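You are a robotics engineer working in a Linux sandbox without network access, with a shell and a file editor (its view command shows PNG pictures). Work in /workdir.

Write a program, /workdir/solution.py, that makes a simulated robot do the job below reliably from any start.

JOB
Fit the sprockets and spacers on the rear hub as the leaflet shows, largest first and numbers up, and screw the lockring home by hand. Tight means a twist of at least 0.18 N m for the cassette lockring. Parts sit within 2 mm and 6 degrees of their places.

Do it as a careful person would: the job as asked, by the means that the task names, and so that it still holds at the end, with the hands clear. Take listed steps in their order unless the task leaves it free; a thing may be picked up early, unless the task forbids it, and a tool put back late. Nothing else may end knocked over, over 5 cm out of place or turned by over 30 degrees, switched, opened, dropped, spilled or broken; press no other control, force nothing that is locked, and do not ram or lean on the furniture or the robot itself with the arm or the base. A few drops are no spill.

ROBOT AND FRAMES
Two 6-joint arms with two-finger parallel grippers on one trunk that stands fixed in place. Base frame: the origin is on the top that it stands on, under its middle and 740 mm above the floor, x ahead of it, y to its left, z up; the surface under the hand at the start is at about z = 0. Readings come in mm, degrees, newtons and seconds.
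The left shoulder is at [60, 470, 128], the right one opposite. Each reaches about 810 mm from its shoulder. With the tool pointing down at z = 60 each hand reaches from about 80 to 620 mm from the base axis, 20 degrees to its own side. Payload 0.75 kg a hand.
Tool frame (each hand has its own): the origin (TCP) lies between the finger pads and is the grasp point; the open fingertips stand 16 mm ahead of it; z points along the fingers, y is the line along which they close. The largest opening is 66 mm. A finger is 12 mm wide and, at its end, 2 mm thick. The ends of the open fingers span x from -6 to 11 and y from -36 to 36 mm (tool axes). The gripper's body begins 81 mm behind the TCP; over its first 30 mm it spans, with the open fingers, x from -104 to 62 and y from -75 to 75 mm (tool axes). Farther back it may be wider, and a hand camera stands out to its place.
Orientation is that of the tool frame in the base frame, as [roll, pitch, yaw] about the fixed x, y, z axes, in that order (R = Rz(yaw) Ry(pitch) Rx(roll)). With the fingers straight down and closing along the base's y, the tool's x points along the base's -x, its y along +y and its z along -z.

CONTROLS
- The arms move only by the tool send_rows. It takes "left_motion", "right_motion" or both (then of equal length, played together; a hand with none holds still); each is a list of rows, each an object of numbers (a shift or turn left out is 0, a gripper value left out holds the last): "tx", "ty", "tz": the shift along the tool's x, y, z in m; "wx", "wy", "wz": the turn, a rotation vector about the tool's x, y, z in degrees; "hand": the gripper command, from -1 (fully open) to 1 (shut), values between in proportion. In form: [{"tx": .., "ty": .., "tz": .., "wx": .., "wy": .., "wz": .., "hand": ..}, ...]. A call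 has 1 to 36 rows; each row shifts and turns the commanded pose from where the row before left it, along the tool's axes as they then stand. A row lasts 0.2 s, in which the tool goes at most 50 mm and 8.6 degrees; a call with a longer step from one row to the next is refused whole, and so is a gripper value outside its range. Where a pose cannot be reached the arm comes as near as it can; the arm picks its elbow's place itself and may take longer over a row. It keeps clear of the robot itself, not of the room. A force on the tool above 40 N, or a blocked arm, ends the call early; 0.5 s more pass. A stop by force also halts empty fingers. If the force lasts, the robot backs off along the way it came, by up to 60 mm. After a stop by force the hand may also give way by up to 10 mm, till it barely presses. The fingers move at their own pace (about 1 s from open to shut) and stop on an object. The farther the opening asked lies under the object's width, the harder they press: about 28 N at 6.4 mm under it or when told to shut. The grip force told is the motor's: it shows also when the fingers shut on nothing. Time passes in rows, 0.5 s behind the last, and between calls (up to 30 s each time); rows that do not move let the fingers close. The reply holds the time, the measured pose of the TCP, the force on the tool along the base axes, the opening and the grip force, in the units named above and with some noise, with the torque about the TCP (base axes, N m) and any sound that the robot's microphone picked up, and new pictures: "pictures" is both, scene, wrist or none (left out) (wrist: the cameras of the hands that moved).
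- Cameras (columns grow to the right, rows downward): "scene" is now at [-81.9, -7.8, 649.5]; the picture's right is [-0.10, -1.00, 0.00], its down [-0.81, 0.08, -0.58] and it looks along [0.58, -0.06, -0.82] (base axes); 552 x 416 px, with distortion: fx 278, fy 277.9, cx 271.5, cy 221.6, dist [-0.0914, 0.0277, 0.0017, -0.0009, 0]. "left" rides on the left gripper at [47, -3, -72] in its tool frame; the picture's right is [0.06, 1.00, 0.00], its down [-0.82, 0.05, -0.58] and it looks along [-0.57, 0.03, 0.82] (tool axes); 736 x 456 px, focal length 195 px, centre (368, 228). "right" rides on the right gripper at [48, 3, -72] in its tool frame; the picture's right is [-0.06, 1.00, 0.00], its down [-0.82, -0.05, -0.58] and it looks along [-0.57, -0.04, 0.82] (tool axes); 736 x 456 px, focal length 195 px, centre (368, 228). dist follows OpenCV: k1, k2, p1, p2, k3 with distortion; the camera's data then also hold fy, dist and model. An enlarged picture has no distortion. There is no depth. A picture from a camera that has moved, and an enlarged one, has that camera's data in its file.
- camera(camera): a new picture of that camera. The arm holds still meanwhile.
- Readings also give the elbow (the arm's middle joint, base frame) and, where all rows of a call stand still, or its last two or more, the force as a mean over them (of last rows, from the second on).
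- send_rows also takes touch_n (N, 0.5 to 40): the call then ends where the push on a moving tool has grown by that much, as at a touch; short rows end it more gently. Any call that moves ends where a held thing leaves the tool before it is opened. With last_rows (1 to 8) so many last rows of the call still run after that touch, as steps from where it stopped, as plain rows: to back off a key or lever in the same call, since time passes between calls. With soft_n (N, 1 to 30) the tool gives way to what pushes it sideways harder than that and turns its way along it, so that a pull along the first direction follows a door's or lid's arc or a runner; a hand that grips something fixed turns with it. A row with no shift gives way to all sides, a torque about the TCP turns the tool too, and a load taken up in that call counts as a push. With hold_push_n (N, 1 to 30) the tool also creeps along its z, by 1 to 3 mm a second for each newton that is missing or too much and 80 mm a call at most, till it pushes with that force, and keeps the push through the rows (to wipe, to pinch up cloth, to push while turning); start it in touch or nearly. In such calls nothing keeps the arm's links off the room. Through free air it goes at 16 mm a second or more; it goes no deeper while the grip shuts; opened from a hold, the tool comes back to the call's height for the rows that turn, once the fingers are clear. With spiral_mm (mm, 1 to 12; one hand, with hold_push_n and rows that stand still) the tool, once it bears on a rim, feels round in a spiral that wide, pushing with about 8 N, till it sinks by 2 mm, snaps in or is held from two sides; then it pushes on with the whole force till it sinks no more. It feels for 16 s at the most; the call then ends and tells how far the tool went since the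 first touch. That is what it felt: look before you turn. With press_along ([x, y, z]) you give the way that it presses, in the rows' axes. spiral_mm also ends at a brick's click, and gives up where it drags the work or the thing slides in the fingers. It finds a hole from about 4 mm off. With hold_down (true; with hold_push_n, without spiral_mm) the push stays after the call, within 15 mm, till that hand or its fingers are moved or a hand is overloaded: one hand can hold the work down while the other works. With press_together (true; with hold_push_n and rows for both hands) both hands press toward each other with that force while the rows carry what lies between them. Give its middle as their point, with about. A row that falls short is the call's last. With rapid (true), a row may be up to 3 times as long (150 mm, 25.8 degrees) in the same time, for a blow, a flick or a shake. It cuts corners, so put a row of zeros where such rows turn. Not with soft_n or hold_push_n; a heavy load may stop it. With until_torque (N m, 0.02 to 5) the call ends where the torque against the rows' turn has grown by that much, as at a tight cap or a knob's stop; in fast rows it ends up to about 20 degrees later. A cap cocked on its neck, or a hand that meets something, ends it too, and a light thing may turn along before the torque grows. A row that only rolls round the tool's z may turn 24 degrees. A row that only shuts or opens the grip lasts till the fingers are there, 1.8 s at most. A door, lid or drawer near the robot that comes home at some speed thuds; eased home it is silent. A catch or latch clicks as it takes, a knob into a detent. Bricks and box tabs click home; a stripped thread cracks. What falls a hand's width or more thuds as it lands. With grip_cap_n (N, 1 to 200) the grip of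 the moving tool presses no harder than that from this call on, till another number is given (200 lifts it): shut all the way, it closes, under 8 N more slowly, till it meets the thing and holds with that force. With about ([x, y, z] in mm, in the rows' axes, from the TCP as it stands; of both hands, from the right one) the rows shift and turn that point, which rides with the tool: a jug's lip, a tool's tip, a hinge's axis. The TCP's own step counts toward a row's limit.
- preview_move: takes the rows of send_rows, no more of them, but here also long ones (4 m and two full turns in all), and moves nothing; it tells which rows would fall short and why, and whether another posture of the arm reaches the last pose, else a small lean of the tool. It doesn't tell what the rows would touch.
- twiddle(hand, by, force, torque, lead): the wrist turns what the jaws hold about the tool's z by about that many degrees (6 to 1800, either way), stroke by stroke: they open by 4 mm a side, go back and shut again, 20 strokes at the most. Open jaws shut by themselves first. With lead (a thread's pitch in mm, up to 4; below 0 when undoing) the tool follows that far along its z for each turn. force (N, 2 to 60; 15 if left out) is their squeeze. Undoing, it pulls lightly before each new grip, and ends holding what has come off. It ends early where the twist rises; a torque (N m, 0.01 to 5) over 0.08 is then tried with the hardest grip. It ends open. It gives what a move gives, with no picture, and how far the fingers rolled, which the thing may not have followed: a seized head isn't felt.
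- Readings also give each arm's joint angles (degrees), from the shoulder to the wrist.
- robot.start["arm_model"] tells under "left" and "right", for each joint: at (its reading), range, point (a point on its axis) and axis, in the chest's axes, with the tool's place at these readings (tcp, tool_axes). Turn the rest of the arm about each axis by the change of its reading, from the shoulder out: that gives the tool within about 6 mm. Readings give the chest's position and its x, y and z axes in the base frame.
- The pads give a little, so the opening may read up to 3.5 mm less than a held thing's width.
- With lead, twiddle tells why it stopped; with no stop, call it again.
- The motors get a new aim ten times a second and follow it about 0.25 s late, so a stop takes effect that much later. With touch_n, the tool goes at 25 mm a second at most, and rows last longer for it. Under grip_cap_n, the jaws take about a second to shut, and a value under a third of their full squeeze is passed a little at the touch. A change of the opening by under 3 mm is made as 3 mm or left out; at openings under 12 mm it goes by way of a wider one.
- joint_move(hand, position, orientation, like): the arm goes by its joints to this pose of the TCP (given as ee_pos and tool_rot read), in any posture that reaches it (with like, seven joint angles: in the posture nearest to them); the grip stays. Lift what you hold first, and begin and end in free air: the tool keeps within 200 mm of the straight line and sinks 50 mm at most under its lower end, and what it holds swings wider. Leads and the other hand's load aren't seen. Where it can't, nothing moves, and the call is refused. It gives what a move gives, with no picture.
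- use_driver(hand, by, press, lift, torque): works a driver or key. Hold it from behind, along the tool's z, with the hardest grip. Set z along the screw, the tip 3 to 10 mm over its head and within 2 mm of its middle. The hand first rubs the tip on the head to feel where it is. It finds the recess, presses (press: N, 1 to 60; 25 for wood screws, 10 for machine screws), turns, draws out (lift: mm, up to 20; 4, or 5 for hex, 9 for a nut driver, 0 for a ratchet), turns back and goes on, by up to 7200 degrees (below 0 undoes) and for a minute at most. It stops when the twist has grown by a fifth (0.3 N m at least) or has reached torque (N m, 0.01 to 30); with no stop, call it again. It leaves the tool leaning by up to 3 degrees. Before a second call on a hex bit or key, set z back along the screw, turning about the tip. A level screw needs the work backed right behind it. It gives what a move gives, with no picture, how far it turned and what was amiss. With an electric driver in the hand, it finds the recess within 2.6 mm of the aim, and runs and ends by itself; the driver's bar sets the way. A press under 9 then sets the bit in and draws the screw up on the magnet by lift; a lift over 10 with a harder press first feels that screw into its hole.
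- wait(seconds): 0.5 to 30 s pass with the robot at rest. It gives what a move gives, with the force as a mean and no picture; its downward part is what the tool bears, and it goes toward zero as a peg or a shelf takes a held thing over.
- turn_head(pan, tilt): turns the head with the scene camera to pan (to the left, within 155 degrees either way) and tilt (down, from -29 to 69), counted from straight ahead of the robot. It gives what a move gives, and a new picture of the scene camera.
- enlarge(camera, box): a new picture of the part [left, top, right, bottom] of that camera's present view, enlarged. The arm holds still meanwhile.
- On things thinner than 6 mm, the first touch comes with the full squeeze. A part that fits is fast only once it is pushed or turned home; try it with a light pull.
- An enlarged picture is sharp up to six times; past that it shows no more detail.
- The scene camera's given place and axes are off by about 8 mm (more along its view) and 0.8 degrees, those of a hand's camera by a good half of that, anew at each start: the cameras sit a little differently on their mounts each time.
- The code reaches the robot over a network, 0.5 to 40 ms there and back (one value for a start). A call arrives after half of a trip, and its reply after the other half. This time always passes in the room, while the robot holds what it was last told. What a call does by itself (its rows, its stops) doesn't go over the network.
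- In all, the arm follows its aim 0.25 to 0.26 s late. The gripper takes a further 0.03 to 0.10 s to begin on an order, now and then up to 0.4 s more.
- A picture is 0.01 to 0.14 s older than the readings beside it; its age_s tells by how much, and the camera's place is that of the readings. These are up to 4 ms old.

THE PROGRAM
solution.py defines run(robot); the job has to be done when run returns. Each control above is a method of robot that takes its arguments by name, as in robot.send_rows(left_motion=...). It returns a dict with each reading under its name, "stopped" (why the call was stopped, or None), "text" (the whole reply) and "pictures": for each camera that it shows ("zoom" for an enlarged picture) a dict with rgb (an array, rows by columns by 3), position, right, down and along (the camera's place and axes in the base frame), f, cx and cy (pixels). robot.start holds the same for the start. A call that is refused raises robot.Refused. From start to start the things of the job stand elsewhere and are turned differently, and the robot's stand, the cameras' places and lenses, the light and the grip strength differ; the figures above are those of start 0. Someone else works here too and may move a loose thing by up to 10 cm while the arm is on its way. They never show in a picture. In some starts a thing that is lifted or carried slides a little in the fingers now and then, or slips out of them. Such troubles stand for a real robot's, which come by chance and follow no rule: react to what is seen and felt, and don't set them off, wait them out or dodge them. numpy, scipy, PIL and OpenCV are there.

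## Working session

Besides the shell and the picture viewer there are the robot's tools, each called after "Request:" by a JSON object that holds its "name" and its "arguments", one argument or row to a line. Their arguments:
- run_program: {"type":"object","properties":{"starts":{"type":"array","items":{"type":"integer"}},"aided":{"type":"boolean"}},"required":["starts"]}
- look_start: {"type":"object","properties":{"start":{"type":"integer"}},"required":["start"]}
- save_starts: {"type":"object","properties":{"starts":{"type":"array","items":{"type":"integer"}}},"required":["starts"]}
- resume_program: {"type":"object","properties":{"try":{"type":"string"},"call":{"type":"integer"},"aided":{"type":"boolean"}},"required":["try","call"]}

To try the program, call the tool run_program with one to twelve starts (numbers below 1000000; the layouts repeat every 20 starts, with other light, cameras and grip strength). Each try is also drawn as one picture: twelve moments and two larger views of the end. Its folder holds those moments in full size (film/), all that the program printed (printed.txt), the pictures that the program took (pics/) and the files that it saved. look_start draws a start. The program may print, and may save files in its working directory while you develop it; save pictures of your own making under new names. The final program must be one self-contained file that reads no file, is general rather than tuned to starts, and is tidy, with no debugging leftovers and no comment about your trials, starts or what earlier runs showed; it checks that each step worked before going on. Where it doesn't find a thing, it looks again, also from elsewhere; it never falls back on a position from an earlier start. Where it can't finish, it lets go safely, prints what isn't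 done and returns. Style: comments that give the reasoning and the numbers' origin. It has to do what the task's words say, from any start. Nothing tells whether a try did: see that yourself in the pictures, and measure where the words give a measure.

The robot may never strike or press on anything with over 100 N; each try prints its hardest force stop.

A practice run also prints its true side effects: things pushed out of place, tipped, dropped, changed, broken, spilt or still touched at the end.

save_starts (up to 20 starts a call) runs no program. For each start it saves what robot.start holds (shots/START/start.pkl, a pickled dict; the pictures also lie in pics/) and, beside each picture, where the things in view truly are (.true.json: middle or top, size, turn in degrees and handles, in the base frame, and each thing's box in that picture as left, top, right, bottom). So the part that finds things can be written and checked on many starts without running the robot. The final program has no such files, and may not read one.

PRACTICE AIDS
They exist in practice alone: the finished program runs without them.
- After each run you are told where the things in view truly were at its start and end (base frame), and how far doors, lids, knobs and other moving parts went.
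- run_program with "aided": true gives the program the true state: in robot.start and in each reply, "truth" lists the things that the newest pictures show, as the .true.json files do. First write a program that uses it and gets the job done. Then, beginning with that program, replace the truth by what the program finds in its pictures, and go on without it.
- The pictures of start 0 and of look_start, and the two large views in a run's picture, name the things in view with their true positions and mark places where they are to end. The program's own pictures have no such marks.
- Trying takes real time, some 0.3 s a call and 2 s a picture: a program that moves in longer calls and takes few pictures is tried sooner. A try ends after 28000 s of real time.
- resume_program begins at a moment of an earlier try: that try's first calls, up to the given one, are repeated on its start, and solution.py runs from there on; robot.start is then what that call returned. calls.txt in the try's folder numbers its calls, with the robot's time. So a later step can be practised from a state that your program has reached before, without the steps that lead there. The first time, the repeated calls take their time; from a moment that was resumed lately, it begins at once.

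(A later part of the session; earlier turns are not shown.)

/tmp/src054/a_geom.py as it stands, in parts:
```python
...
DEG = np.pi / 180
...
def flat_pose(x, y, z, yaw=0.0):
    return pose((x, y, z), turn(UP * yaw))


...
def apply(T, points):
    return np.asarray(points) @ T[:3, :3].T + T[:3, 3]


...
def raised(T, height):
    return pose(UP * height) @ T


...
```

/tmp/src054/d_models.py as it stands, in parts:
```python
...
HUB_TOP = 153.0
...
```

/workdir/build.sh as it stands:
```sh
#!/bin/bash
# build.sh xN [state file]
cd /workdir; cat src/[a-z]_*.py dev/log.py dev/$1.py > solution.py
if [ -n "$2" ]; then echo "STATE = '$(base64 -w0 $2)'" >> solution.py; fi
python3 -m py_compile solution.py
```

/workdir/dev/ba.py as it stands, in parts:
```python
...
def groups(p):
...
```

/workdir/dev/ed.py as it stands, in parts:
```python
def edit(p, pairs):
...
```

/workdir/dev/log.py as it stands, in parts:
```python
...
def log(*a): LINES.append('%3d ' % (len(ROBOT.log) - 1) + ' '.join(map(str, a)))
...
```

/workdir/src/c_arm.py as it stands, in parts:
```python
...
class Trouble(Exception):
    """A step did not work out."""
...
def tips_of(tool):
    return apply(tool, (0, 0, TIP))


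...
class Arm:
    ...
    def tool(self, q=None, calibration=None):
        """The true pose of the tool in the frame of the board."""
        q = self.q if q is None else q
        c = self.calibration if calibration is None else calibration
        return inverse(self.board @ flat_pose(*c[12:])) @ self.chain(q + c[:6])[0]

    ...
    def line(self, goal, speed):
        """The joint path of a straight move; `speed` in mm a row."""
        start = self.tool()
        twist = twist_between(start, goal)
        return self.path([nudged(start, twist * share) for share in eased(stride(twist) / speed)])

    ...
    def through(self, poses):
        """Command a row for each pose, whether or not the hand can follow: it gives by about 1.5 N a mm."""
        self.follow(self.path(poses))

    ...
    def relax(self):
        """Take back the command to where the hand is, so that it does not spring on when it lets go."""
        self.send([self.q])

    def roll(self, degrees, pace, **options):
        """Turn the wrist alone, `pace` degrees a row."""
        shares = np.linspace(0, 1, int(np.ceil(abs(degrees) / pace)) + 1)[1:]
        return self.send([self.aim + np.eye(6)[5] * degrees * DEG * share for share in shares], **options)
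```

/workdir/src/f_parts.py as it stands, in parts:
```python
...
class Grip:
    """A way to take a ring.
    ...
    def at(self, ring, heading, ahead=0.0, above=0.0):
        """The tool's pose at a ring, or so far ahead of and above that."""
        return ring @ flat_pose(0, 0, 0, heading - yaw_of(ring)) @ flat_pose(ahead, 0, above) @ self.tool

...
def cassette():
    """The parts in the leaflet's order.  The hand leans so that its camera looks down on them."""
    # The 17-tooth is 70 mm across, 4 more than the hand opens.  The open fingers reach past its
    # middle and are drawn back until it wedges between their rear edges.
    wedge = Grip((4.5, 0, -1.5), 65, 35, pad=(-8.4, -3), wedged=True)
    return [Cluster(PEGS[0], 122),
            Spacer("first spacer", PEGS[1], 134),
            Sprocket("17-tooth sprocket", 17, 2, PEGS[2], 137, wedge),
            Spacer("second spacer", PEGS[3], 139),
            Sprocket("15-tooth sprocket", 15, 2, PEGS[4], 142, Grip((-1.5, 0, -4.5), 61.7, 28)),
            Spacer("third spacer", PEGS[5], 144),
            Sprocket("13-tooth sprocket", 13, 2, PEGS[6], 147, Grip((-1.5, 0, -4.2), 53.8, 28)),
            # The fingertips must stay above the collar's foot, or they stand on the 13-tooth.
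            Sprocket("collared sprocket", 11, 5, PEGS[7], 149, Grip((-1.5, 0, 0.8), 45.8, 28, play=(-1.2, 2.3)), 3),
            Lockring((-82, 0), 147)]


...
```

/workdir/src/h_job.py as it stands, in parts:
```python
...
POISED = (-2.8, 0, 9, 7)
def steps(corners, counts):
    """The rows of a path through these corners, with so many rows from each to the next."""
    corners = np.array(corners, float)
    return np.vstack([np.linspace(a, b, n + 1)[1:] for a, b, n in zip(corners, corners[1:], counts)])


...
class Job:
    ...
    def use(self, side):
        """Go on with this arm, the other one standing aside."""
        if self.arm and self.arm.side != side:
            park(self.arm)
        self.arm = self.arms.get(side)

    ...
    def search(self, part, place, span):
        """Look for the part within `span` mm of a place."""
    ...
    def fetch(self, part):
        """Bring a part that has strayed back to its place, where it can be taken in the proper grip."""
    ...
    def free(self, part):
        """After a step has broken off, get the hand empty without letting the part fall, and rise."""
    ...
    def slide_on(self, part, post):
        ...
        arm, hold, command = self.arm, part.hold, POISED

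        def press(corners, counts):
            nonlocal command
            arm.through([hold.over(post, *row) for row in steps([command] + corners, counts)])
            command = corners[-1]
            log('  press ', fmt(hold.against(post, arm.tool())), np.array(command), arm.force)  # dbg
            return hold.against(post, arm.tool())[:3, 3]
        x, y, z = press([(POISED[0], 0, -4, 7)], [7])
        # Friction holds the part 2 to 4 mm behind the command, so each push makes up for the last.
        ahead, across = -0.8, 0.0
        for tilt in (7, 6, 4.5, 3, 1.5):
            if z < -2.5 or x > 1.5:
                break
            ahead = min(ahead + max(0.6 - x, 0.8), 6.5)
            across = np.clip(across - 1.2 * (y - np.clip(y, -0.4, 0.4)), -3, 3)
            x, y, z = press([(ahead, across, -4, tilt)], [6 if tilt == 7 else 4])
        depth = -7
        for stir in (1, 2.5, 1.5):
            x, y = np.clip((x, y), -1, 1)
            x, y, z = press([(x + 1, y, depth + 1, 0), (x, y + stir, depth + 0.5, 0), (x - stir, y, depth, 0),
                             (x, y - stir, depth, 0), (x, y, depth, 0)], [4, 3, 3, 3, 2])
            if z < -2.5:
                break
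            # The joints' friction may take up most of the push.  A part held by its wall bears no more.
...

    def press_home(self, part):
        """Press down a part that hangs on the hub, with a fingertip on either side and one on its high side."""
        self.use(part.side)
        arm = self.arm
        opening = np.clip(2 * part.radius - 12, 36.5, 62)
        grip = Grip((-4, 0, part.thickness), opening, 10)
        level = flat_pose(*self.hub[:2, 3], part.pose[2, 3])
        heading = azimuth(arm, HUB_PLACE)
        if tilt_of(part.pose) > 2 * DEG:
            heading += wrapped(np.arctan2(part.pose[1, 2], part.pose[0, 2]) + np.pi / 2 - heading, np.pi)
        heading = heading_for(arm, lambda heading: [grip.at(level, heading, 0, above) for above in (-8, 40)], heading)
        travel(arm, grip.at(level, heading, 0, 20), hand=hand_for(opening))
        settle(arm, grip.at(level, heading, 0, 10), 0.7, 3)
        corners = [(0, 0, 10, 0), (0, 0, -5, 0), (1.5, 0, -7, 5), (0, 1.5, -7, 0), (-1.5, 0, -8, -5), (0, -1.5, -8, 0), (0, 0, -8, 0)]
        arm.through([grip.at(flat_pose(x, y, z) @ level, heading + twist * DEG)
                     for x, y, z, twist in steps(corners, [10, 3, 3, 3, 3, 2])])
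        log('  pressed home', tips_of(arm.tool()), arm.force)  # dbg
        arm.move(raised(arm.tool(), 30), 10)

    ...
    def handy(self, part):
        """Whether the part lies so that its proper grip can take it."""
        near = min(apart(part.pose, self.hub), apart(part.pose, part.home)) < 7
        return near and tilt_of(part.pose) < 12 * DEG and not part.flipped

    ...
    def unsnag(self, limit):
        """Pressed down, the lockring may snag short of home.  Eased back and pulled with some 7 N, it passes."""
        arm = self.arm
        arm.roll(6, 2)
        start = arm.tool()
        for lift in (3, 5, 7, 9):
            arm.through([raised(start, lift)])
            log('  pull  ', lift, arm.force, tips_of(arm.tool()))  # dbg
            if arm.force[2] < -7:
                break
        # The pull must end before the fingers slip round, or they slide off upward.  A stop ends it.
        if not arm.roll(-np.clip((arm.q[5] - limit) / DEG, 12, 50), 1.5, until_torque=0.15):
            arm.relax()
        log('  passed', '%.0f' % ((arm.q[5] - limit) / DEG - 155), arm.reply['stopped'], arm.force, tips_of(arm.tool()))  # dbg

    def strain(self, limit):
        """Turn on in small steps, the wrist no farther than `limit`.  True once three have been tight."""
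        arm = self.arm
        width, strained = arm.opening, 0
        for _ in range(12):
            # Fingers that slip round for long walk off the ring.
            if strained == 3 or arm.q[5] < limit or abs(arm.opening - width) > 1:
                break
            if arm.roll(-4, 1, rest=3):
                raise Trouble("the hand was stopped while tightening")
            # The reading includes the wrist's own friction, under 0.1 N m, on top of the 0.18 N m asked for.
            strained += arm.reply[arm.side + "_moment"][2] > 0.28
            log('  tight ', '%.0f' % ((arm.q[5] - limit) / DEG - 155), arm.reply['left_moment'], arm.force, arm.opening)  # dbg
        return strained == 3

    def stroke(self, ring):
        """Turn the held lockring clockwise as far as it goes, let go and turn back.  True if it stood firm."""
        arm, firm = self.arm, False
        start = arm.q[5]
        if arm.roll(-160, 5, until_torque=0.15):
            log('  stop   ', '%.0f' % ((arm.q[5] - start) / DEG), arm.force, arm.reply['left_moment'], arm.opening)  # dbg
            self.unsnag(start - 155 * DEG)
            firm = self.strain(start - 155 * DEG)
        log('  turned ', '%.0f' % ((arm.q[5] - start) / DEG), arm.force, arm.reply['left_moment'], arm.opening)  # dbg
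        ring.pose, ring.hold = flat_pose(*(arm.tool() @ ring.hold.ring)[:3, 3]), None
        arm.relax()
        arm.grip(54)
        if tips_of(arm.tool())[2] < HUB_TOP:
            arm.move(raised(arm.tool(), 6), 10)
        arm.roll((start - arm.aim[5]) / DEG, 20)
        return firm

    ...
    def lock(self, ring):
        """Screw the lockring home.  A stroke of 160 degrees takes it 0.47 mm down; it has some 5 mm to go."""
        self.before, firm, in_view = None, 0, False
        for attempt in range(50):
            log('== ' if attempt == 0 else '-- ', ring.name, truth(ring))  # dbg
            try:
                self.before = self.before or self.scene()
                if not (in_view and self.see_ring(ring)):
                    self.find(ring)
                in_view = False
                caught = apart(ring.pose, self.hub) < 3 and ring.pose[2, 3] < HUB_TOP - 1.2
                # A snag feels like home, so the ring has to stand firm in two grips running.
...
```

```bash
cd /workdir && for s in 74 79; do sed -n '/== *collared/,/== *lockring/p' runs/056_start$s/lines.txt | cut -c1-150 | grep -v " hub  " | grep -E "held|grip|TROUB|on |attempt|--|==" | head -32; done; for f in runs/046*/lines.txt runs/054*/lines.txt runs/056*/lines.txt; do awk '/ == /{if(n)printf "%s:%d ",n,c; n=substr($3,1,4); c=0} /attempt/{c++} END{print ""}' $f; done
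```

```text
226 ==  collared sprocket TRUE (-65 -210 51 y0 t0)
236  held     [-64.39 -210.51 49.13 | -0.1 0.2 -0.7] sh 0.75 moved [ 0.24 -0.93  1.13 -0.11  0.19 -0.73] 45.7
236    grip: depth 1.4 tilt 0.3 45.7
239  held     [-65.60 -213.61 180.69 | 0.4 0.4 -1.1] sh 0.59 moved [-0.25 -0.26  0.25  0.    0.44  0.12] 45.7
241   attempt 
243  held     [29.56 -1.22 161.91 | 3.4 -5.9 -0.2] sh 0.79 moved [-0.2  -0.01 -0.3   0.11  0.38  0.  ] 45.7
253  held     [29.22 2.41 153.22 | -2.0 -2.3 -0.2] sh 0.59 moved [-0.04 -0.61  1.79 -2.99 -2.03 -0.6 ] 45.7
254   attempt 
256  held     [27.19 1.35 160.87 | 3.0 -7.1 -0.3] sh 0.70 moved [ 0.21 -0.23  0.21 -0.45 -1.45 -0.36] 45.7
266  held     [31.75 1.96 152.62 | 0.6 1.2 0.1] sh 0.68 moved [-0.34 -0.21  0.26 -0.79  2.18 -0.34] 45.5
267   attempt 
269  held     [29.36 -0.96 161.53 | 4.1 -3.6 0.4] sh 0.70 moved [0.19 0.38 0.25 0.39 2.59 0.28] 45.5
279  held     [30.91 2.32 153.15 | -2.5 -3.0 -0.8] sh 0.68 moved [-0.33 -0.79  1.67 -3.44 -2.2  -1.2 ] 45.2
281 TROUBLE the collared sprocket does not go on
282  held     [31.90 1.95 171.78 | -2.9 -2.9 -0.8] sh 0.63 moved [ 0.03 -0.03  0.09 -0.07  0.2   0.05] 45.4
286  held     [-64.40 -212.29 76.49 | -1.2 1.4 0.1] sh 0.67 moved [-0.06 -0.27  0.78 -1.08  1.42  0.1 ] 45.2
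293 --  collared sprocket TRUE (-66 -211 51 y3 t0)
302  held     [-64.93 -209.84 48.96 | -0.2 0.0 3.2] sh 0.79 moved [ 0.57 -0.04  0.96 -0.19  0.01  0.2 ] 45.7
302    grip: depth 1.5 tilt 0.3 45.7
305  held     [-65.13 -209.50 177.99 | 0.2 0.2 3.4] sh 0.64 moved [-0.05 -0.01  0.3  -0.23  0.12  0.07] 45.7
307   attempt 
309  held     [28.31 1.07 162.65 | 4.0 -5.7 0.0] sh 0.79 moved [-0.1   0.21  0.01  0.28  0.53 -0.05] 45.7
317  held     [31.94 1.40 150.86 | -3.3 4.4 -0.4] sh 0.76 moved [-0.78 -0.78  0.92 -3.69  4.64 -0.26] 45.7
317   on [0.21 -0.53 -2.14 | -0.8 5.4 -0.4]
319 --  collared sprocket TRUE (31 1 151 y0 t0)
321 ==  lockring TRUE (-82 0 37 y0 t0)
243 ==  collared sprocket TRUE (-65 -210 51 y0 t0)
253  held     [-64.72 -210.23 48.70 | 0.3 0.9 0.2] sh 0.74 moved [-0.14  0.16  0.7   0.28  0.9   0.23] 46.0
253    grip: depth 2.0 tilt 0.9 46.0
256  held     [-65.06 -212.31 178.95 | -0.8 -0.5 -0.1] sh 0.53 moved [ 0.   -0.02 -0.01 -1.12 -1.67 -0.21] 46.0
258   attempt 
260  held     [27.29 -0.57 162.86 | 3.6 -5.1 0.3] sh 0.70 moved [ 0.22 -0.2   0.02  0.05  1.1   0.13] 46.0
270  held     [30.02 1.74 151.38 | -0.1 1.1 -0.2] sh 0.76 moved [-0.06 -0.31 -0.07 -0.65  1.47 -0.15] 46.0
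271   attempt 
273  held     [27.52 2.19 161.87 | 3.2 -5.9 -0.2] sh 0.76 moved [-0.09 -0.1   0.03 -0.39  0.17  0.  ] 46.0
283  held     [30.20 1.72 151.84 | -0.1 0.6 0.0] sh 0.66 moved [-0.03 -0.28  0.16 -1.22  1.11 -0.1 ] 46.0
284   attempt 
286  held     [25.55 0.16 161.59 | 4.6 -5.1 0.2] sh 0.62 moved [ 0.08 -0.26 -0.13  1.05  0.67  0.23] 46.0
296  held     [30.52 1.83 151.50 | -1.5 1.7 0.1] sh 0.84 moved [-0.09 -0.64  0.15 -2.7   2.42 -0.07] 46.0
297   attempt 
299  held     [29.58 -0.92 161.26 | 2.5 -5.8 0.1] sh 0.66 moved [ 0.28 -0.32  0.05 -0.9   0.1  -0.03] 46.0
309  held     [30.79 1.86 152.38 | 1.0 0.8 0.4] sh 0.65 moved [-0.13 -0.35 -0.08 -0.37  1.59  0.13] 46.0
310   attempt 
312  held     [28.87 -1.79 162.35 | 3.5 -5.4 -0.1] sh 0.73 moved [ 0.16 -0.27  0.2  -0.07  0.71  0.02] 46.0
322  held     [31.01 1.95 152.95 | 0.2 -2.2 0.6] sh 0.74 moved [-0.78 -0.85  0.97 -0.77 -1.15  0.39] 46.0
324 TROUBLE the collared sprocket does not go on
325  held     [30.45 0.71 172.61 | 0.2 -3.0 0.5] sh 0.68 moved [-0.14 -0.06 -0.27  0.11 -0.8   0.03] 46.0
329  held     [-65.21 -210.99 75.55 | -0.7 0.2 0.1] sh 0.74 moved [ 0.24 -0.19 -0.25 -0.5   0.36 -0.05] 46.0
336 --  collared sprocket TRUE (-66 -210 51 y-1 t0)
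345  held     [-65.45 -208.47 48.63 | -0.0 0.0 -2.6] sh 0.68 moved [ 0.38  0.89  0.63 -0.04  0.02 -1.72] 46.0
345    grip: depth 0.6 tilt 0.1 46.0
348  held     [-65.78 -211.38 178.27 | -1.0 -1.7 -2.4] sh 0.53 moved [ 0.24 -0.26  0.21 -1.04 -1.76 -0.15] 46.0
350   attempt 
352  held     [29.55 -0.21 160.90 | 4.3 -4.4 0.4] sh 0.74 moved [-0.02 -0.17 -0.33  0.77  1.93  0.34] 46.0
357  held     [30.32 2.00 150.09 | -0.9 2.2 0.2] sh 0.81 moved [-0.13 -0.31 -0.22 -1.33  2.32  0.03] 46.0
357   on [-0.41 0.14 -2.91 | 0.3 2.3 0.2]
359 --  collared sprocket TRUE (31 1 151 y0 t0)
361 ==  lockring TRUE (-82 0 37 y0 t0)
spro:1 firs:1 17-t:1 seco:1 15-t:1 thir:1 13-t:2 coll:6 
spro:1 firs:1 17-t:1 seco:1 15-t:1 thir:1 13-t:1 coll:1 
spro:1 firs:1 17-t:1 seco:1 15-t:1 thir:1 13-t:1 coll:1 
spro:2 firs:1 17-t:1 seco:1 15-t:1 thir:1 13-t:1 coll:1 
spro:1 firs:1 17-t:1 seco:1 15-t:1 thir:1 13-t:1 coll:1 
spro:1 firs:1 17-t:1 seco:1 15-t:1 thir:1 13-t:1 coll:1 
spro:1 firs:1 17-t:1 seco:1 15-t:1 thir:1 13-t:1 coll:1 
spro:1 firs:1 17-t:1 seco:1 15-t:1 thir:1 13-t:1 coll:1 
spro:1 firs:1 17-t:1 seco:1 15-t:1 thir:1 13-t:1 coll:1 
spro:1 firs:1 17-t:1 seco:1 15-t:1 thir:1 13-t:1 coll:2 
spro:1 firs:1 17-t:1 seco:1 15-t:1 thir:1 13-t:1 coll:1 
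spro:1 firs:1 17-t:1 seco:1 15-t:1 thir:1 13-t:1 coll:1 
spro:1 firs:1 17-t:1 seco:1 15-t:1 thir:1 13-t:1 coll:1 
spro:1 firs:1 17-t:2 seco:1 15-t:1 thir:1 13-t:1 coll:1 
spro:1 firs:1 17-t:1 seco:1 15-t:1 thir:1 13-t:1 coll:1 
spro:1 firs:1 17-t:1 seco:1 15-t:1 thir:2 13-t:1 coll:1 
spro:1 firs:1 
spro:1 firs:1 17-t:1 seco:1 15-t:1 thir:1 13-t:1 coll:1 
spro:1 firs:1 17-t:1 seco:1 15-t:1 thir:1 13-t:1 coll:3 
spro:1 firs:1 17-t:1 seco:1 15-t:1 thir:1 13-t:1 coll:1 
spro:1 firs:1 17-t:1 seco:1 15-t:1 thir:1 13-t:1 coll:4 
spro:1 firs:1 17-t:1 seco:1 15-t:1 thir:1 13-t:1 coll:1 
spro:2 firs:1 17-t:1 seco:1 15-t:1 thir:1 13-t:1 coll:1 
spro:1 firs:1 17-t:1 seco:1 15-t:1 thir:1 13-t:1 coll:6 
```

```bash
cd /workdir && python3 - <<'E'
import glob,re
rows=[]
for f in sorted(glob.glob('runs/046*/lines.txt')+glob.glob('runs/05[46]*/lines.txt')):
    t=open(f).read()
    m=re.search(r'==  collared(.*?)(==  lockring|$)',t,re.S)
    if not m: continue
    for seg in m.group(1).split('grip: depth')[1:]:
        d=float(seg.split()[0]); n=seg.count('attempt'); on=re.search(r'  on \[\S+ \S+ (\S+)',seg)
        first=re.search(r'press  \[(\S+) (\S+) (\S+)',seg)
        sl=re.findall(r'held .*moved \[ *\S+ +\S+ +(\S+)',seg)
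        rows.append((d,n,on and on.group(1),first and first.groups(),sl[:3],f[5:16]))
for r in sorted(rows,key=lambda r:r[0]): print(r)
E
```

```text
(-0.2, 1, '-3.47', ('-1.75', '0.14', '0.34'), ['0.23', '-0.12', '0.25'], '054_start36')
(-0.1, 2, '-3.45', ('-3.13', '0.70', '0.16'), ['0.01', '0.39', '-0.28'], '054_start40')
(0.1, 1, '-3.31', ('-1.99', '-0.00', '0.10'), ['0.22', '0.03', '0.62'], '056_start70')
(0.2, 1, '-2.57', ('-2.03', '0.51', '0.66'), ['0.08', '0.31', '0.15'], '046_start36')
(0.2, 1, '-2.93', ('-2.10', '-0.48', '0.01'), ['0.63', '-0.1', '0.8'], '056_start60')
(0.4, 1, '-3.04', ('-2.15', '1.04', '1.02'), ['-0.13', '0.17', '0.2'], '046_start25')
(0.4, 1, '-2.97', ('-1.13', '-0.45', '0.05'), ['-0.21', '0.32', '0.24'], '054_start49')
(0.4, 1, '-3.96', ('-2.19', '-0.06', '0.23'), ['-0.06', '0.23', '0.1'], '054_start55')
(0.4, 1, '-3.56', ('-1.91', '0.01', '0.06'), ['-0.61', '-0.06', '-0.05'], '056_start72')
(0.4, 1, '-3.17', ('-0.17', '-0.19', '-0.05'), ['-0.72', '0.31', '0.23'], '056_start77')
(0.6, 1, '-2.84', ('-2.00', '-0.39', '0.12'), ['-0.3', '0.22', '0.17'], '046_start28')
(0.6, 1, '-2.91', ('-2.95', '0.39', '0.70'), ['0.21', '-0.33', '-0.22'], '056_start79')
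(0.7, 1, '-3.19', ('-2.42', '0.33', '0.08'), ['-0.1', '0.1', '0.15'], '054_start42')
(0.8, 5, None, ('-1.39', '1.67', '0.69'), ['-0.01', '0.43', '3.'], '046_start23')
(0.8, 1, '-2.61', ('-1.11', '-0.36', '0.83'), ['-0.05', '-0.22', '0.25'], '046_start26')
(0.8, 1, '-2.87', ('-1.90', '-0.23', '0.04'), ['-0.03', '0.4', '0.3'], '056_start78')
(0.9, 1, '-2.63', ('-1.10', '0.25', '0.94'), ['0.71', '0.11', '0.15'], '046_start35')
(0.9, 1, None, ('-0.23', '1.42', '0.76'), ['0.1', '-0.11', '2.99'], '056_start70')
(1.0, 1, '-2.56', ('-1.99', '-0.22', '-0.02'), ['0.25', '0.19', '0.08'], '056_start67')
(1.2, 1, '-2.53', ('-2.83', '0.62', '0.21'), ['-0.34', '0.09', '0.25'], '046_start23')
(1.2, 1, None, ('-1.45', '2.63', '0.95'), ['-0.2', '0.28', '2.85'], '056_start70')
(1.3, 1, '-1.97', ('-2.76', '0.44', '0.63'), ['0.31', '-0.3', '0.4'], '046_start33')
(1.3, 1, '-2.53', ('-1.47', '-0.27', '0.41'), ['0.44', '-0.12', '-0.01'], '056_start61')
(1.4, 3, None, ('-2.06', '1.87', '0.58'), ['0.25', '-0.3', '1.79'], '056_start74')
(1.5, 1, '-2.14', ('-2.44', '0.03', '0.01'), ['0.3', '0.01', '0.92'], '056_start74')
(1.7, 0, None, None, ['0.02', '1.43'], '046_start24')
(2.0, 0, None, None, ['0.04', '1.52'], '046_start24')
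(2.0, 0, None, None, ['-0.07', '1.24'], '046_start26')
(2.0, 5, None, ('-1.55', '0.27', '0.36'), ['-0.01', '0.02', '-0.07'], '056_start79')
(2.1, 0, None, None, ['0.14', '0.84'], '046_start23')
(2.1, 1, '-2.96', ('-1.73', '0.59', '1.09'), ['0.35', '0.27', '-0.44'], '054_start51')
(2.3, 1, '-1.77', ('-1.62', '0.18', '0.27'), ['-0.4', '0.58', '0.34'], '046_start24')
(2.7, 0, None, None, ['0.01', '1.63'], '046_start24')
```

```bash
cd /workdir && python3 - <<'E'
import glob,re,collections
rows=collections.defaultdict(list)
for f in sorted(glob.glob('runs/046*/lines.txt')+glob.glob('runs/05[456]*/lines.txt')):
    t=open(f).read()
    for sec in re.split(r' (?:==|--)  ',t)[1:]:
        name=sec.split()[0][:4]
        if name in('firs','seco','thir'): name='spac'
        for seg in sec.split('attempt')[1:]:
            first=re.search(r'press  \[(\S+) (\S+) (\S+)',seg)
            if first: rows[name].append((float(first.group(2)),bool(re.search(r'   on \[',seg))))
for n,r in rows.items():
    r.sort(); print(n,len(r),' '.join('%.1f%s'%(y,'' if ok else 'X') for y,ok in r if abs(y)>.6 or not ok))
E
```

```text
spro 27 -0.9 -0.9 -0.8 -0.8 -0.8 -0.7 -0.6 -0.5X -0.5X
spac 74 -3.1 -2.0 -1.8 -1.4 -0.9 -0.7 -0.7 -0.2X 0.7 0.7
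17-t 27 0.3X 0.7 0.7 0.8
15-t 30 0.7 0.8X 1.0X 1.2X 1.6X 1.9X
13-t 26 1.3X
coll 39 -0.3X -0.1X -0.0X -0.0X 0.1X 0.1X 0.3X 0.3X 0.3X 0.6 0.7X 0.8X 1.0 1.3X 1.4X 1.7X 1.9X 2.6X
```

```bash
cd /workdir && cp -r src /tmp/src056 && cat > /tmp/e.py <<'E'
exec(open('/workdir/dev/ed.py').read())
edit('f_parts.py',[("play=(-1.2, 2.3)), 3)","play=(-1.2, 1.7)), 3)")])
edit('h_job.py',[
('''        x, y, z = press([(POISED[0], 0, -4, 7)], [7])
        # Friction holds the part 2 to 4 mm behind the command, so each push makes up for the last.
        ahead, across = -0.8, 0.0
''','''        x, y, z = press([(POISED[0], 0, -4, 7)], [7])
        ahead, across = -0.8, 0.0
        # Set down a millimetre to one side, a sprocket catches on the splines, so it is set down again.
        for _ in range(2):
            if part.teeth and abs(y) > 0.9 and z > -1.5:
                across = np.clip(across - y, -3, 3)
                x, y, z = press([(POISED[0], across, 5, 7), (POISED[0], across, -4, 7)], [5, 6])
        # Friction holds the part 2 to 4 mm behind the command, so each push makes up for the last.
'''),
(('''    def press_home(self, part):''','''        level = flat_pose'''),'''    def press_home(self, part, depth):
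        """Press down a part that hangs on the hub, with a fingertip on its high side and one opposite.

        The hand is sent `depth` mm past the touch and stirs the part meanwhile.
        """
        self.use("left" if apply(self.board, self.hub[:3, 3])[1] >= 0 else "right")
        arm = self.arm
        opening = np.clip(2 * part.radius - 12, 36.5, 62)
        grip = Grip((-4, 0, part.thickness), opening, 10)
'''),
('''for above in (-8, 40)], heading)''','''for above in (-depth, 30)], heading)'''),
(('''        corners = [(0, 0, 10, 0), (0, 0, -5, 0)''','''        log('  pressed home\''''),'''        corners = [(0, 0, 10, 0), (0, 0, 3 - depth, 0), (1.5, 0, 1 - depth, 5), (0, 1.5, 1 - depth, 0),
                   (-1.5, 0, -depth, -5), (0, -1.5, -depth, 0), (0, 0, -depth, 0)]
        arm.through([grip.at(flat_pose(x, y, z) @ level, heading + twist * DEG)
                     for x, y, z, twist in steps(corners, [10, 3, 3, 3, 3, 2])])
'''),
('''        self.before, pressed = None, False
''','''        self.before, presses = None, 0
'''),
('''                if on_hub and (not pressed or height < HUB_TOP - 6):
                    pressed = True
                    self.press_home(part)
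                elif self.handy(part):
                    pressed = False
''','''                # On the splines it is only cocked and is pressed ever harder; on their top it may be out of line.
                if on_hub and presses < (3 if height < HUB_TOP - 6 else 1):
                    presses += 1
                    self.press_home(part, 5 + 3 * presses)
                elif self.handy(part):
                    presses = 0
'''),
('''                else:
                    self.fetch(part)
            except Trouble as trouble:
                log('TROUBLE', trouble)  # dbg
                self.free(part)
''','''                else:
                    presses = 0
                    self.fetch(part)
            except Trouble as trouble:
                log('TROUBLE', trouble)  # dbg
                self.free(part)
'''),
(('''    def unsnag(self, limit):''','''        ring.pose, ring.hold = flat_pose'''),'''    def check_grip(self, width):
        """Fingers that slip round the lockring for long, or pull at it, walk off it and then shut farther."""
        if abs(self.arm.opening - width) > 1.2:
            raise Trouble("the fingers have slid off the lockring")

    def unsnag(self, width, limit):
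        """Pressed down, the lockring may snag short of home.  Eased back and pulled with some 7 N, it passes."""
        arm = self.arm
        arm.roll(6, 2)
        start = arm.tool()
        for lift in (3, 5, 7, 9):
            arm.through([raised(start, lift)])
            log('  pull  ', lift, arm.force, tips_of(arm.tool()))  # dbg
            if arm.force[2] < -7:
                break
        self.check_grip(width)
        # The pull must end before the fingers slip round, or they slide off upward.  A stop ends it.
        if not arm.roll(-np.clip((arm.q[5] - limit) / DEG, 12, 50), 1.5, until_torque=0.15):
            arm.relax()
        log('  passed', '%.0f' % ((arm.q[5] - limit) / DEG - 155), arm.reply['stopped'], arm.force, tips_of(arm.tool()))  # dbg

    def strain(self, width, limit):
        """Turn on in small steps, the wrist no farther than `limit`.  True once three have been tight."""
        arm, strained = self.arm, 0
        for _ in range(12):
            if strained == 3 or arm.q[5] < limit:
                break
            self.check_grip(width)
            if arm.roll(-4, 1, rest=3):
                raise Trouble("the hand was stopped while tightening")
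            # The reading includes the wrist's own friction, under 0.1 N m, on top of the 0.18 N m asked for.
            strained += arm.reply[arm.side + "_moment"][2] > 0.28
            log('  tight ', '%.0f' % ((arm.q[5] - limit) / DEG - 155), arm.reply['left_moment'], arm.force, arm.opening)  # dbg
        return strained == 3

    def stroke(self, ring):
        """Turn the held lockring clockwise as far as it goes, let go and turn back.  True if it stood firm."""
        arm, firm = self.arm, False
        start, width = arm.q[5], arm.opening
        if arm.roll(-160, 5, until_torque=0.15):
            log('  stop   ', '%.0f' % ((arm.q[5] - start) / DEG), arm.force, arm.reply['left_moment'], arm.opening)  # dbg
            self.check_grip(width)
            self.unsnag(width, start - 155 * DEG)
            firm = self.strain(width, start - 155 * DEG)
        log('  turned ', '%.0f' % ((arm.q[5] - start) / DEG), arm.force, arm.reply['left_moment'], arm.opening)  # dbg
'''),
('for attempt in range(50):','for attempt in range(60):'),
])
E
python3 /tmp/e.py; diff /tmp/src056/h_job.py src/h_job.py | head -150; grep -h "turned  \|stop  " runs/054*/lines.txt runs/056*/lines.txt | awk '{print $NF}' | sort | uniq -c
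```

```text
495d494
<         # Friction holds the part 2 to 4 mm behind the command, so each push makes up for the last.
496a496,501
>         # Set down a millimetre to one side, a sprocket catches on the splines, so it is set down again.
>         for _ in range(2):
>             if part.teeth and abs(y) > 0.9 and z > -1.5:
>                 across = np.clip(across - y, -3, 3)
>                 x, y, z = press([(POISED[0], across, 5, 7), (POISED[0], across, -4, 7)], [5, 6])
>         # Friction holds the part 2 to 4 mm behind the command, so each push makes up for the last.
554,556c559,564
<     def press_home(self, part):
<         """Press down a part that hangs on the hub, with a fingertip on either side and one on its high side."""
<         self.use(part.side)
---
>     def press_home(self, part, depth):
>         """Press down a part that hangs on the hub, with a fingertip on its high side and one opposite.
> 
>         The hand is sent `depth` mm past the touch and stirs the part meanwhile.
>         """
>         self.use("left" if apply(self.board, self.hub[:3, 3])[1] >= 0 else "right")
564c572
<         heading = heading_for(arm, lambda heading: [grip.at(level, heading, 0, above) for above in (-8, 40)], heading)
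---
>         heading = heading_for(arm, lambda heading: [grip.at(level, heading, 0, above) for above in (-depth, 30)], heading)
567c575,576
<         corners = [(0, 0, 10, 0), (0, 0, -5, 0), (1.5, 0, -7, 5), (0, 1.5, -7, 0), (-1.5, 0, -8, -5), (0, -1.5, -8, 0), (0, 0, -8, 0)]
---
>         corners = [(0, 0, 10, 0), (0, 0, 3 - depth, 0), (1.5, 0, 1 - depth, 5), (0, 1.5, 1 - depth, 0),
>                    (-1.5, 0, -depth, -5), (0, -1.5, -depth, 0), (0, 0, -depth, 0)]
575c584
<         self.before, pressed = None, False
---
>         self.before, presses = None, 0
588,590c597,600
<                 if on_hub and (not pressed or height < HUB_TOP - 6):
<                     pressed = True
<                     self.press_home(part)
---
>                 # On the splines it is only cocked and is pressed ever harder; on their top it may be out of line.
>                 if on_hub and presses < (3 if height < HUB_TOP - 6 else 1):
>                     presses += 1
>                     self.press_home(part, 5 + 3 * presses)
592c602
<                     pressed = False
---
>                     presses = 0
599a610
>                     presses = 0
627c638,643
<     def unsnag(self, limit):
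---
>     def check_grip(self, width):
>         """Fingers that slip round the lockring for long, or pull at it, walk off it and then shut farther."""
>         if abs(self.arm.opening - width) > 1.2:
>             raise Trouble("the fingers have slid off the lockring")
> 
>     def unsnag(self, width, limit):
636a653
>         self.check_grip(width)
642c659
<     def strain(self, limit):
---
>     def strain(self, width, limit):
644,645c661
<         arm = self.arm
<         width, strained = arm.opening, 0
---
>         arm, strained = self.arm, 0
647,648c663
<             # Fingers that slip round for long walk off the ring.
<             if strained == 3 or arm.q[5] < limit or abs(arm.opening - width) > 1:
---
>             if strained == 3 or arm.q[5] < limit:
649a665
>             self.check_grip(width)
660c676
<         start = arm.q[5]
---
>         start, width = arm.q[5], arm.opening
663,664c679,681
<             self.unsnag(start - 155 * DEG)
<             firm = self.strain(start - 155 * DEG)
---
>             self.check_grip(width)
>             self.unsnag(width, start - 155 * DEG)
>             firm = self.strain(width, start - 155 * DEG)
694c711
<         for attempt in range(50):
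---
>         for attempt in range(60):
      8 0.0
      1 20.5
      1 36.0
      1 36.6
      3 37.2
     17 37.4
     13 37.5
     52 37.6
     37 37.7
     44 37.8
      8 37.9
     21 38.0
```

```bash
cd /workdir && ./build.sh none
```

```text
(no output)
```

Request:
{"name": "run_program", "arguments": {
  "starts": [66,75,76,80,86,70,68,71],
  "aided": true
}}

```text
start 66: the program ran to its end; ended at 751 s after 422 calls; force stops 0; side effects: none; picture: runs/057_start66/film.png
truly, at the start (base frame, mm): sprocket cluster middle [385.0, 245.0, 54.0], turned -90.0 degrees; spacer ring middle [260.0, 295.0, 50.0], turned -90.0 degrees; seventeen-tooth sprocket middle [400.0, -145.0, 49.0], turned -90.0 degrees; spacer ring middle [260.0, 227.0, 50.0], turned -90.0 degrees; fifteen-tooth sprocket middle [275.0, -45.0, 49.0], turned -90.0 degrees; spacer ring middle [260.0, 159.0, 50.0], turned -90.0 degrees; thirteen-tooth sprocket middle [395.0, -40.0, 49.0], turned -90.0 degrees; collared sprocket middle [275.0, -140.0, 51.0], turned -90.0 degrees; cassette lockring middle [258.0, 70.0, 37.0], turned -90.0 degrees; rear hub middle [370.0, 70.0, 92.0], turned -90.0 degrees; cassette work board middle [340.0, 70.0, 26.0], turned -90.0 degrees; cassette leaflet middle [639.0, 178.0, 133.0], turned -91.0 degrees
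truly, at the end (base frame, mm): sprocket cluster middle [370.0, 71.0, 128.0], turned -90.0 degrees; spacer ring middle [370.0, 71.0, 145.0], turned -97.0 degrees; seventeen-tooth sprocket middle [369.0, 71.0, 138.0], turned -91.0 degrees; spacer ring middle [369.0, 71.0, 140.0], turned -99.0 degrees; fifteen-tooth sprocket middle [369.0, 71.0, 143.0], turned -91.0 degrees; spacer ring middle [370.0, 71.0, 135.0], turned -100.0 degrees; thirteen-tooth sprocket middle [369.0, 71.0, 148.0], turned -92.0 degrees; collared sprocket middle [370.0, 71.0, 151.0], turned -91.0 degrees; cassette lockring middle [370.0, 71.0, 155.0], turned 118.0 degrees; rear hub middle [370.0, 71.0, 92.0], turned -91.0 degrees; cassette work board middle [340.0, 71.0, 26.0], turned -90.0 degrees; cassette leaflet middle [639.0, 178.0, 133.0], turned -91.0 degrees
422 DONE

start 75: the program ran to its end; ended at 748 s after 441 calls; force stops 2, the hardest at 40 N; side effects: none; picture: runs/057_start75/film.png
truly, at the start (base frame, mm): sprocket cluster middle [385.0, 195.0, 54.0], turned -90.0 degrees; spacer ring middle [260.0, 245.0, 50.0], turned -90.0 degrees; seventeen-tooth sprocket middle [400.0, -195.0, 49.0], turned -90.0 degrees; spacer ring middle [260.0, 177.0, 50.0], turned -90.0 degrees; fifteen-tooth sprocket middle [275.0, -95.0, 49.0], turned -90.0 degrees; spacer ring middle [260.0, 109.0, 50.0], turned -90.0 degrees; thirteen-tooth sprocket middle [395.0, -90.0, 49.0], turned -90.0 degrees; collared sprocket middle [275.0, -190.0, 51.0], turned -90.0 degrees; cassette lockring middle [258.0, 20.0, 37.0], turned -90.0 degrees; rear hub middle [370.0, 20.0, 92.0], turned -90.0 degrees; cassette work board middle [340.0, 20.0, 26.0], turned -90.0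 degrees; cassette leaflet middle [658.0, -58.0, 133.0], turned -92.0 degrees
truly, at the end (base frame, mm): sprocket cluster middle [369.0, 22.0, 128.0], turned -91.0 degrees; spacer ring middle [370.0, 21.0, 145.0], turned -104.0 degrees; seventeen-tooth sprocket middle [370.0, 22.0, 138.0], turned -90.0 degrees; spacer ring middle [369.0, 21.0, 140.0], turned -103.0 degrees; fifteen-tooth sprocket middle [369.0, 22.0, 143.0], turned -91.0 degrees; spacer ring middle [369.0, 21.0, 135.0], turned -102.0 degrees; thirteen-tooth sprocket middle [370.0, 21.0, 148.0], turned -89.0 degrees; collared sprocket middle [370.0, 21.0, 151.0], turned -90.0 degrees; cassette lockring middle [370.0, 21.0, 155.0], turned 125.0 degrees; rear hub middle [370.0, 21.0, 92.0], turned -90.0 degrees; cassette work board middle [340.0, 20.0, 26.0], turned -90.0 degrees
441 DONE

start 76: the program ran to its end; ended at 651 s after 369 calls; force stops 0; side effects: none; picture: runs/057_start76/film.png
truly, at the start (base frame, mm): sprocket cluster middle [385.0, 195.0, 54.0], turned -90.0 degrees; spacer ring middle [260.0, 245.0, 50.0], turned -90.0 degrees; seventeen-tooth sprocket middle [400.0, -195.0, 49.0], turned -90.0 degrees; spacer ring middle [260.0, 177.0, 50.0], turned -90.0 degrees; fifteen-tooth sprocket middle [275.0, -95.0, 49.0], turned -90.0 degrees; spacer ring middle [260.0, 109.0, 50.0], turned -90.0 degrees; thirteen-tooth sprocket middle [395.0, -90.0, 49.0], turned -90.0 degrees; collared sprocket middle [275.0, -190.0, 51.0], turned -90.0 degrees; cassette lockring middle [258.0, 20.0, 37.0], turned -90.0 degrees; rear hub middle [370.0, 20.0, 92.0], turned -90.0 degrees; cassette work board middle [340.0, 20.0, 26.0], turned -90.0 degrees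; cassette leaflet middle [609.0, 48.0, 133.0], turned -85.0 degrees
truly, at the end (base frame, mm): sprocket cluster middle [370.0, 21.0, 128.0], turned -90.0 degrees; spacer ring middle [370.0, 21.0, 145.0], turned -105.0 degrees; seventeen-tooth sprocket middle [370.0, 21.0, 138.0], turned -90.0 degrees; spacer ring middle [370.0, 21.0, 140.0], turned -105.0 degrees; fifteen-tooth sprocket middle [370.0, 21.0, 143.0], turned -90.0 degrees; spacer ring middle [370.0, 21.0, 135.0], turned -105.0 degrees; thirteen-tooth sprocket middle [370.0, 21.0, 148.0], turned -91.0 degrees; collared sprocket middle [371.0, 21.0, 151.0], turned -91.0 degrees; cassette lockring middle [370.0, 21.0, 155.0], turned 111.0 degrees; rear hub middle [370.0, 21.0, 92.0], turned -90.0 degrees; cassette work board middle [340.0, 20.0, 26.0], turned -90.0 degrees; cassette leaflet middle [609.0, 48.0, 133.0], turned -85.0 degrees
369 DONE

start 80: the program ran to its end; ended at 833 s after 436 calls; force stops 1, the hardest at 57 N; side effects: none; picture: runs/057_start80/film.png
truly, at the start (base frame, mm): sprocket cluster middle [385.0, 195.0, 54.0], turned -90.0 degrees; spacer ring middle [260.0, 245.0, 50.0], turned -90.0 degrees; seventeen-tooth sprocket middle [400.0, -195.0, 49.0], turned -90.0 degrees; spacer ring middle [260.0, 177.0, 50.0], turned -90.0 degrees; fifteen-tooth sprocket middle [275.0, -95.0, 49.0], turned -90.0 degrees; spacer ring middle [260.0, 109.0, 50.0], turned -90.0 degrees; thirteen-tooth sprocket middle [395.0, -90.0, 49.0], turned -90.0 degrees; collared sprocket middle [275.0, -190.0, 51.0], turned -90.0 degrees; cassette lockring middle [258.0, 20.0, 37.0], turned -90.0 degrees; rear hub middle [370.0, 20.0, 92.0], turned -90.0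 degrees; cassette work board middle [340.0, 20.0, 26.0], turned -90.0 degrees; cassette leaflet middle [609.0, 77.0, 133.0], turned -84.0 degrees
truly, at the end (base frame, mm): sprocket cluster middle [268.0, 22.0, 132.0], turned -24.0 degrees; spacer ring middle [267.0, 21.0, 149.0], turned -36.0 degrees; seventeen-tooth sprocket middle [267.0, 22.0, 142.0], turned -24.0 degrees; spacer ring middle [267.0, 22.0, 144.0], turned -39.0 degrees; fifteen-tooth sprocket middle [267.0, 22.0, 147.0], turned -24.0 degrees; spacer ring middle [268.0, 22.0, 139.0], turned -36.0 degrees; thirteen-tooth sprocket middle [267.0, 22.0, 151.0], turned -23.0 degrees; collared sprocket middle [266.0, 22.0, 155.0], turned -23.0 degrees; cassette lockring middle [266.0, 22.0, 162.0], turned -61.0 degrees; rear hub middle [271.0, 22.0, 96.0], turned -23.0 degrees; cassette work board middle [340.0, 20.0, 26.0], turned -90.0 degrees; cassette leaflet middle [609.0, 77.0, 133.0], turned -84.0 degrees
Not finished: the lockring is not found.  Still to be fitted: lockring.
436 DONE

start 86: the program ran to its end; ended at 624 s after 322 calls; force stops 0; side effects: none; picture: runs/057_start86/film.png
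truly, at the start (base frame, mm): sprocket cluster middle [385.0, 245.0, 54.0], turned -90.0 degrees; spacer ring middle [260.0, 295.0, 50.0], turned -90.0 degrees; seventeen-tooth sprocket middle [400.0, -145.0, 49.0], turned -90.0 degrees; spacer ring middle [260.0, 227.0, 50.0], turned -90.0 degrees; fifteen-tooth sprocket middle [275.0, -45.0, 49.0], turned -90.0 degrees; spacer ring middle [260.0, 159.0, 50.0], turned -90.0 degrees; thirteen-tooth sprocket middle [395.0, -40.0, 49.0], turned -90.0 degrees; collared sprocket middle [275.0, -140.0, 51.0], turned -90.0 degrees; cassette lockring middle [258.0, 70.0, 37.0], turned -90.0 degrees; rear hub middle [370.0, 70.0, 92.0], turned -90.0 degrees; cassette work board middle [340.0, 70.0, 26.0], turned -90.0 degrees; cassette leaflet middle [639.0, 178.0, 133.0], turned -91.0 degrees
truly, at the end (base frame, mm): sprocket cluster middle [371.0, 71.0, 128.0], turned -90.0 degrees; spacer ring middle [371.0, 71.0, 145.0], turned -101.0 degrees; seventeen-tooth sprocket middle [371.0, 72.0, 138.0], turned -90.0 degrees; spacer ring middle [371.0, 72.0, 140.0], turned -101.0 degrees; fifteen-tooth sprocket middle [371.0, 71.0, 143.0], turned -90.0 degrees; spacer ring middle [371.0, 72.0, 135.0], turned -101.0 degrees; thirteen-tooth sprocket middle [371.0, 71.0, 147.0], turned -90.0 degrees; collared sprocket middle [370.0, 77.0, 155.0], turned -89.0 degrees; cassette lockring middle [258.0, 70.0, 37.0], turned -90.0 degrees; rear hub middle [371.0, 71.0, 92.0], turned -90.0 degrees; cassette work board middle [340.0, 70.0, 26.0], turned -90.0 degrees; cassette leaflet middle [639.0, 178.0, 133.0], turned -91.0 degrees
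Not finished: the collared sprocket does not get onto its seat.  Still to be fitted: collared sprocket, lockring.
322 DONE

start 70: the program ran to its end; ended at 647 s after 366 calls; force stops 0; side effects: none; picture: runs/057_start70/film.png
truly, at the start (base frame, mm): sprocket cluster middle [285.0, 195.0, 54.0], turned -90.0 degrees; spacer ring middle [160.0, 245.0, 50.0], turned -90.0 degrees; seventeen-tooth sprocket middle [300.0, -195.0, 49.0], turned -90.0 degrees; spacer ring middle [160.0, 177.0, 50.0], turned -90.0 degrees; fifteen-tooth sprocket middle [175.0, -95.0, 49.0], turned -90.0 degrees; spacer ring middle [160.0, 109.0, 50.0], turned -90.0 degrees; thirteen-tooth sprocket middle [295.0, -90.0, 49.0], turned -90.0 degrees; collared sprocket middle [175.0, -190.0, 51.0], turned -90.0 degrees; cassette lockring middle [158.0, 20.0, 37.0], turned -90.0 degrees; rear hub middle [270.0, 20.0, 92.0], turned -90.0 degrees; cassette work board middle [240.0, 20.0, 26.0], turned -90.0 degrees; cassette leaflet middle [530.0, -65.0, 133.0], turned -80.0 degrees
truly, at the end (base frame, mm): sprocket cluster middle [270.0, 20.0, 128.0], turned -91.0 degrees; spacer ring middle [270.0, 20.0, 145.0], turned -109.0 degrees; seventeen-tooth sprocket middle [270.0, 20.0, 138.0], turned -90.0 degrees; spacer ring middle [270.0, 20.0, 140.0], turned -110.0 degrees; fifteen-tooth sprocket middle [270.0, 20.0, 143.0], turned -90.0 degrees; spacer ring middle [270.0, 20.0, 135.0], turned -111.0 degrees; thirteen-tooth sprocket middle [270.0, 20.0, 148.0], turned -91.0 degrees; collared sprocket middle [270.0, 20.0, 151.0], turned -91.0 degrees; cassette lockring middle [270.0, 20.0, 155.0], turned 104.0 degrees; rear hub middle [270.0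, 20.0, 92.0], turned -90.0 degrees; cassette work board middle [240.0, 20.0, 26.0], turned -90.0 degrees; cassette leaflet middle [530.0, -65.0, 133.0], turned -80.0 degrees; spares tin middle [560.0, -465.0, 28.0], turned -96.0 degrees; abrasives box middle [560.0, 505.0, 35.0], turned -86.0 degrees
366 DONE

start 68: the program ran to its end; ended at 684 s after 376 calls; force stops 0; side effects: none; picture: runs/057_start68/film.png
truly, at the start (base frame, mm): sprocket cluster middle [285.0, 245.0, 54.0], turned -90.0 degrees; spacer ring middle [160.0, 295.0, 50.0], turned -90.0 degrees; seventeen-tooth sprocket middle [300.0, -145.0, 49.0], turned -90.0 degrees; spacer ring middle [160.0, 227.0, 50.0], turned -90.0 degrees; fifteen-tooth sprocket middle [175.0, -45.0, 49.0], turned -90.0 degrees; spacer ring middle [160.0, 159.0, 50.0], turned -90.0 degrees; thirteen-tooth sprocket middle [295.0, -40.0, 49.0], turned -90.0 degrees; collared sprocket middle [175.0, -140.0, 51.0], turned -90.0 degrees; cassette lockring middle [158.0, 70.0, 37.0], turned -90.0 degrees; rear hub middle [270.0, 70.0, 92.0], turned -90.0 degrees; cassette leaflet middle [501.0, 49.0, 133.0], turned -88.0 degrees; cassette work board middle [240.0, 70.0, 26.0], turned -90.0 degrees
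truly, at the end (base frame, mm): sprocket cluster middle [271.0, 71.0, 128.0], turned -91.0 degrees; spacer ring middle [271.0, 70.0, 145.0], turned -117.0 degrees; seventeen-tooth sprocket middle [271.0, 71.0, 138.0], turned -90.0 degrees; spacer ring middle [271.0, 71.0, 140.0], turned -110.0 degrees; fifteen-tooth sprocket middle [271.0, 71.0, 143.0], turned -91.0 degrees; spacer ring middle [271.0, 71.0, 135.0], turned -110.0 degrees; thirteen-tooth sprocket middle [271.0, 71.0, 148.0], turned -91.0 degrees; collared sprocket middle [271.0, 71.0, 151.0], turned -91.0 degrees; cassette lockring middle [271.0, 71.0, 155.0], turned 105.0 degrees; rear hub middle [271.0, 71.0, 92.0], turned -90.0 degrees; cassette work board middle [240.0, 70.0, 26.0], turned -90.0 degrees; cassette leaflet middle [501.0, 49.0, 133.0], turned -88.0 degrees; spares tin middle [560.0, -415.0, 28.0], turned -96.0 degrees; abrasives box middle [560.0, 555.0, 35.0], turned -86.0 degrees
376 DONE

start 71: the program ran to its end; ended at 685 s after 387 calls; force stops 0; side effects: none; picture: runs/057_start71/film.png
truly, at the start (base frame, mm): sprocket cluster middle [285.0, 245.0, 54.0], turned -90.0 degrees; spacer ring middle [160.0, 295.0, 50.0], turned -90.0 degrees; seventeen-tooth sprocket middle [300.0, -145.0, 49.0], turned -90.0 degrees; spacer ring middle [160.0, 227.0, 50.0], turned -90.0 degrees; fifteen-tooth sprocket middle [175.0, -45.0, 49.0], turned -90.0 degrees; spacer ring middle [160.0, 159.0, 50.0], turned -90.0 degrees; thirteen-tooth sprocket middle [295.0, -40.0, 49.0], turned -90.0 degrees; collared sprocket middle [175.0, -140.0, 51.0], turned -90.0 degrees; cassette lockring middle [158.0, 70.0, 37.0], turned -90.0 degrees; rear hub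 middle [270.0, 70.0, 92.0], turned -90.0 degrees; cassette work board middle [240.0, 70.0, 26.0], turned -90.0 degrees; cassette leaflet middle [535.0, 35.0, 133.0], turned -85.0 degrees; spares tin middle [560.0, -415.0, 28.0], turned -96.0 degrees
truly, at the end (base frame, mm): sprocket cluster middle [270.0, 72.0, 128.0], turned -90.0 degrees; spacer ring middle [270.0, 71.0, 145.0], turned -116.0 degrees; seventeen-tooth sprocket middle [270.0, 72.0, 138.0], turned -91.0 degrees; spacer ring middle [270.0, 72.0, 140.0], turned -109.0 degrees; fifteen-tooth sprocket middle [270.0, 71.0, 143.0], turned -91.0 degrees; spacer ring middle [270.0, 72.0, 135.0], turned -109.0 degrees; thirteen-tooth sprocket middle [270.0, 71.0, 148.0], turned -91.0 degrees; collared sprocket middle [270.0, 71.0, 151.0], turned -91.0 degrees; cassette lockring middle [270.0, 71.0, 155.0], turned -47.0 degrees; rear hub middle [270.0, 71.0, 92.0], turned -90.0 degrees; cassette work board middle [240.0, 70.0, 26.0], turned -90.0 degrees; spares tin middle [560.0, -415.0, 28.0], turned -96.0 degrees; cassette leaflet middle [535.0, 35.0, 133.0], turned -85.0 degrees; abrasives box middle [560.0, 555.0, 35.0], turned -86.0 degrees
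387 DONE
```

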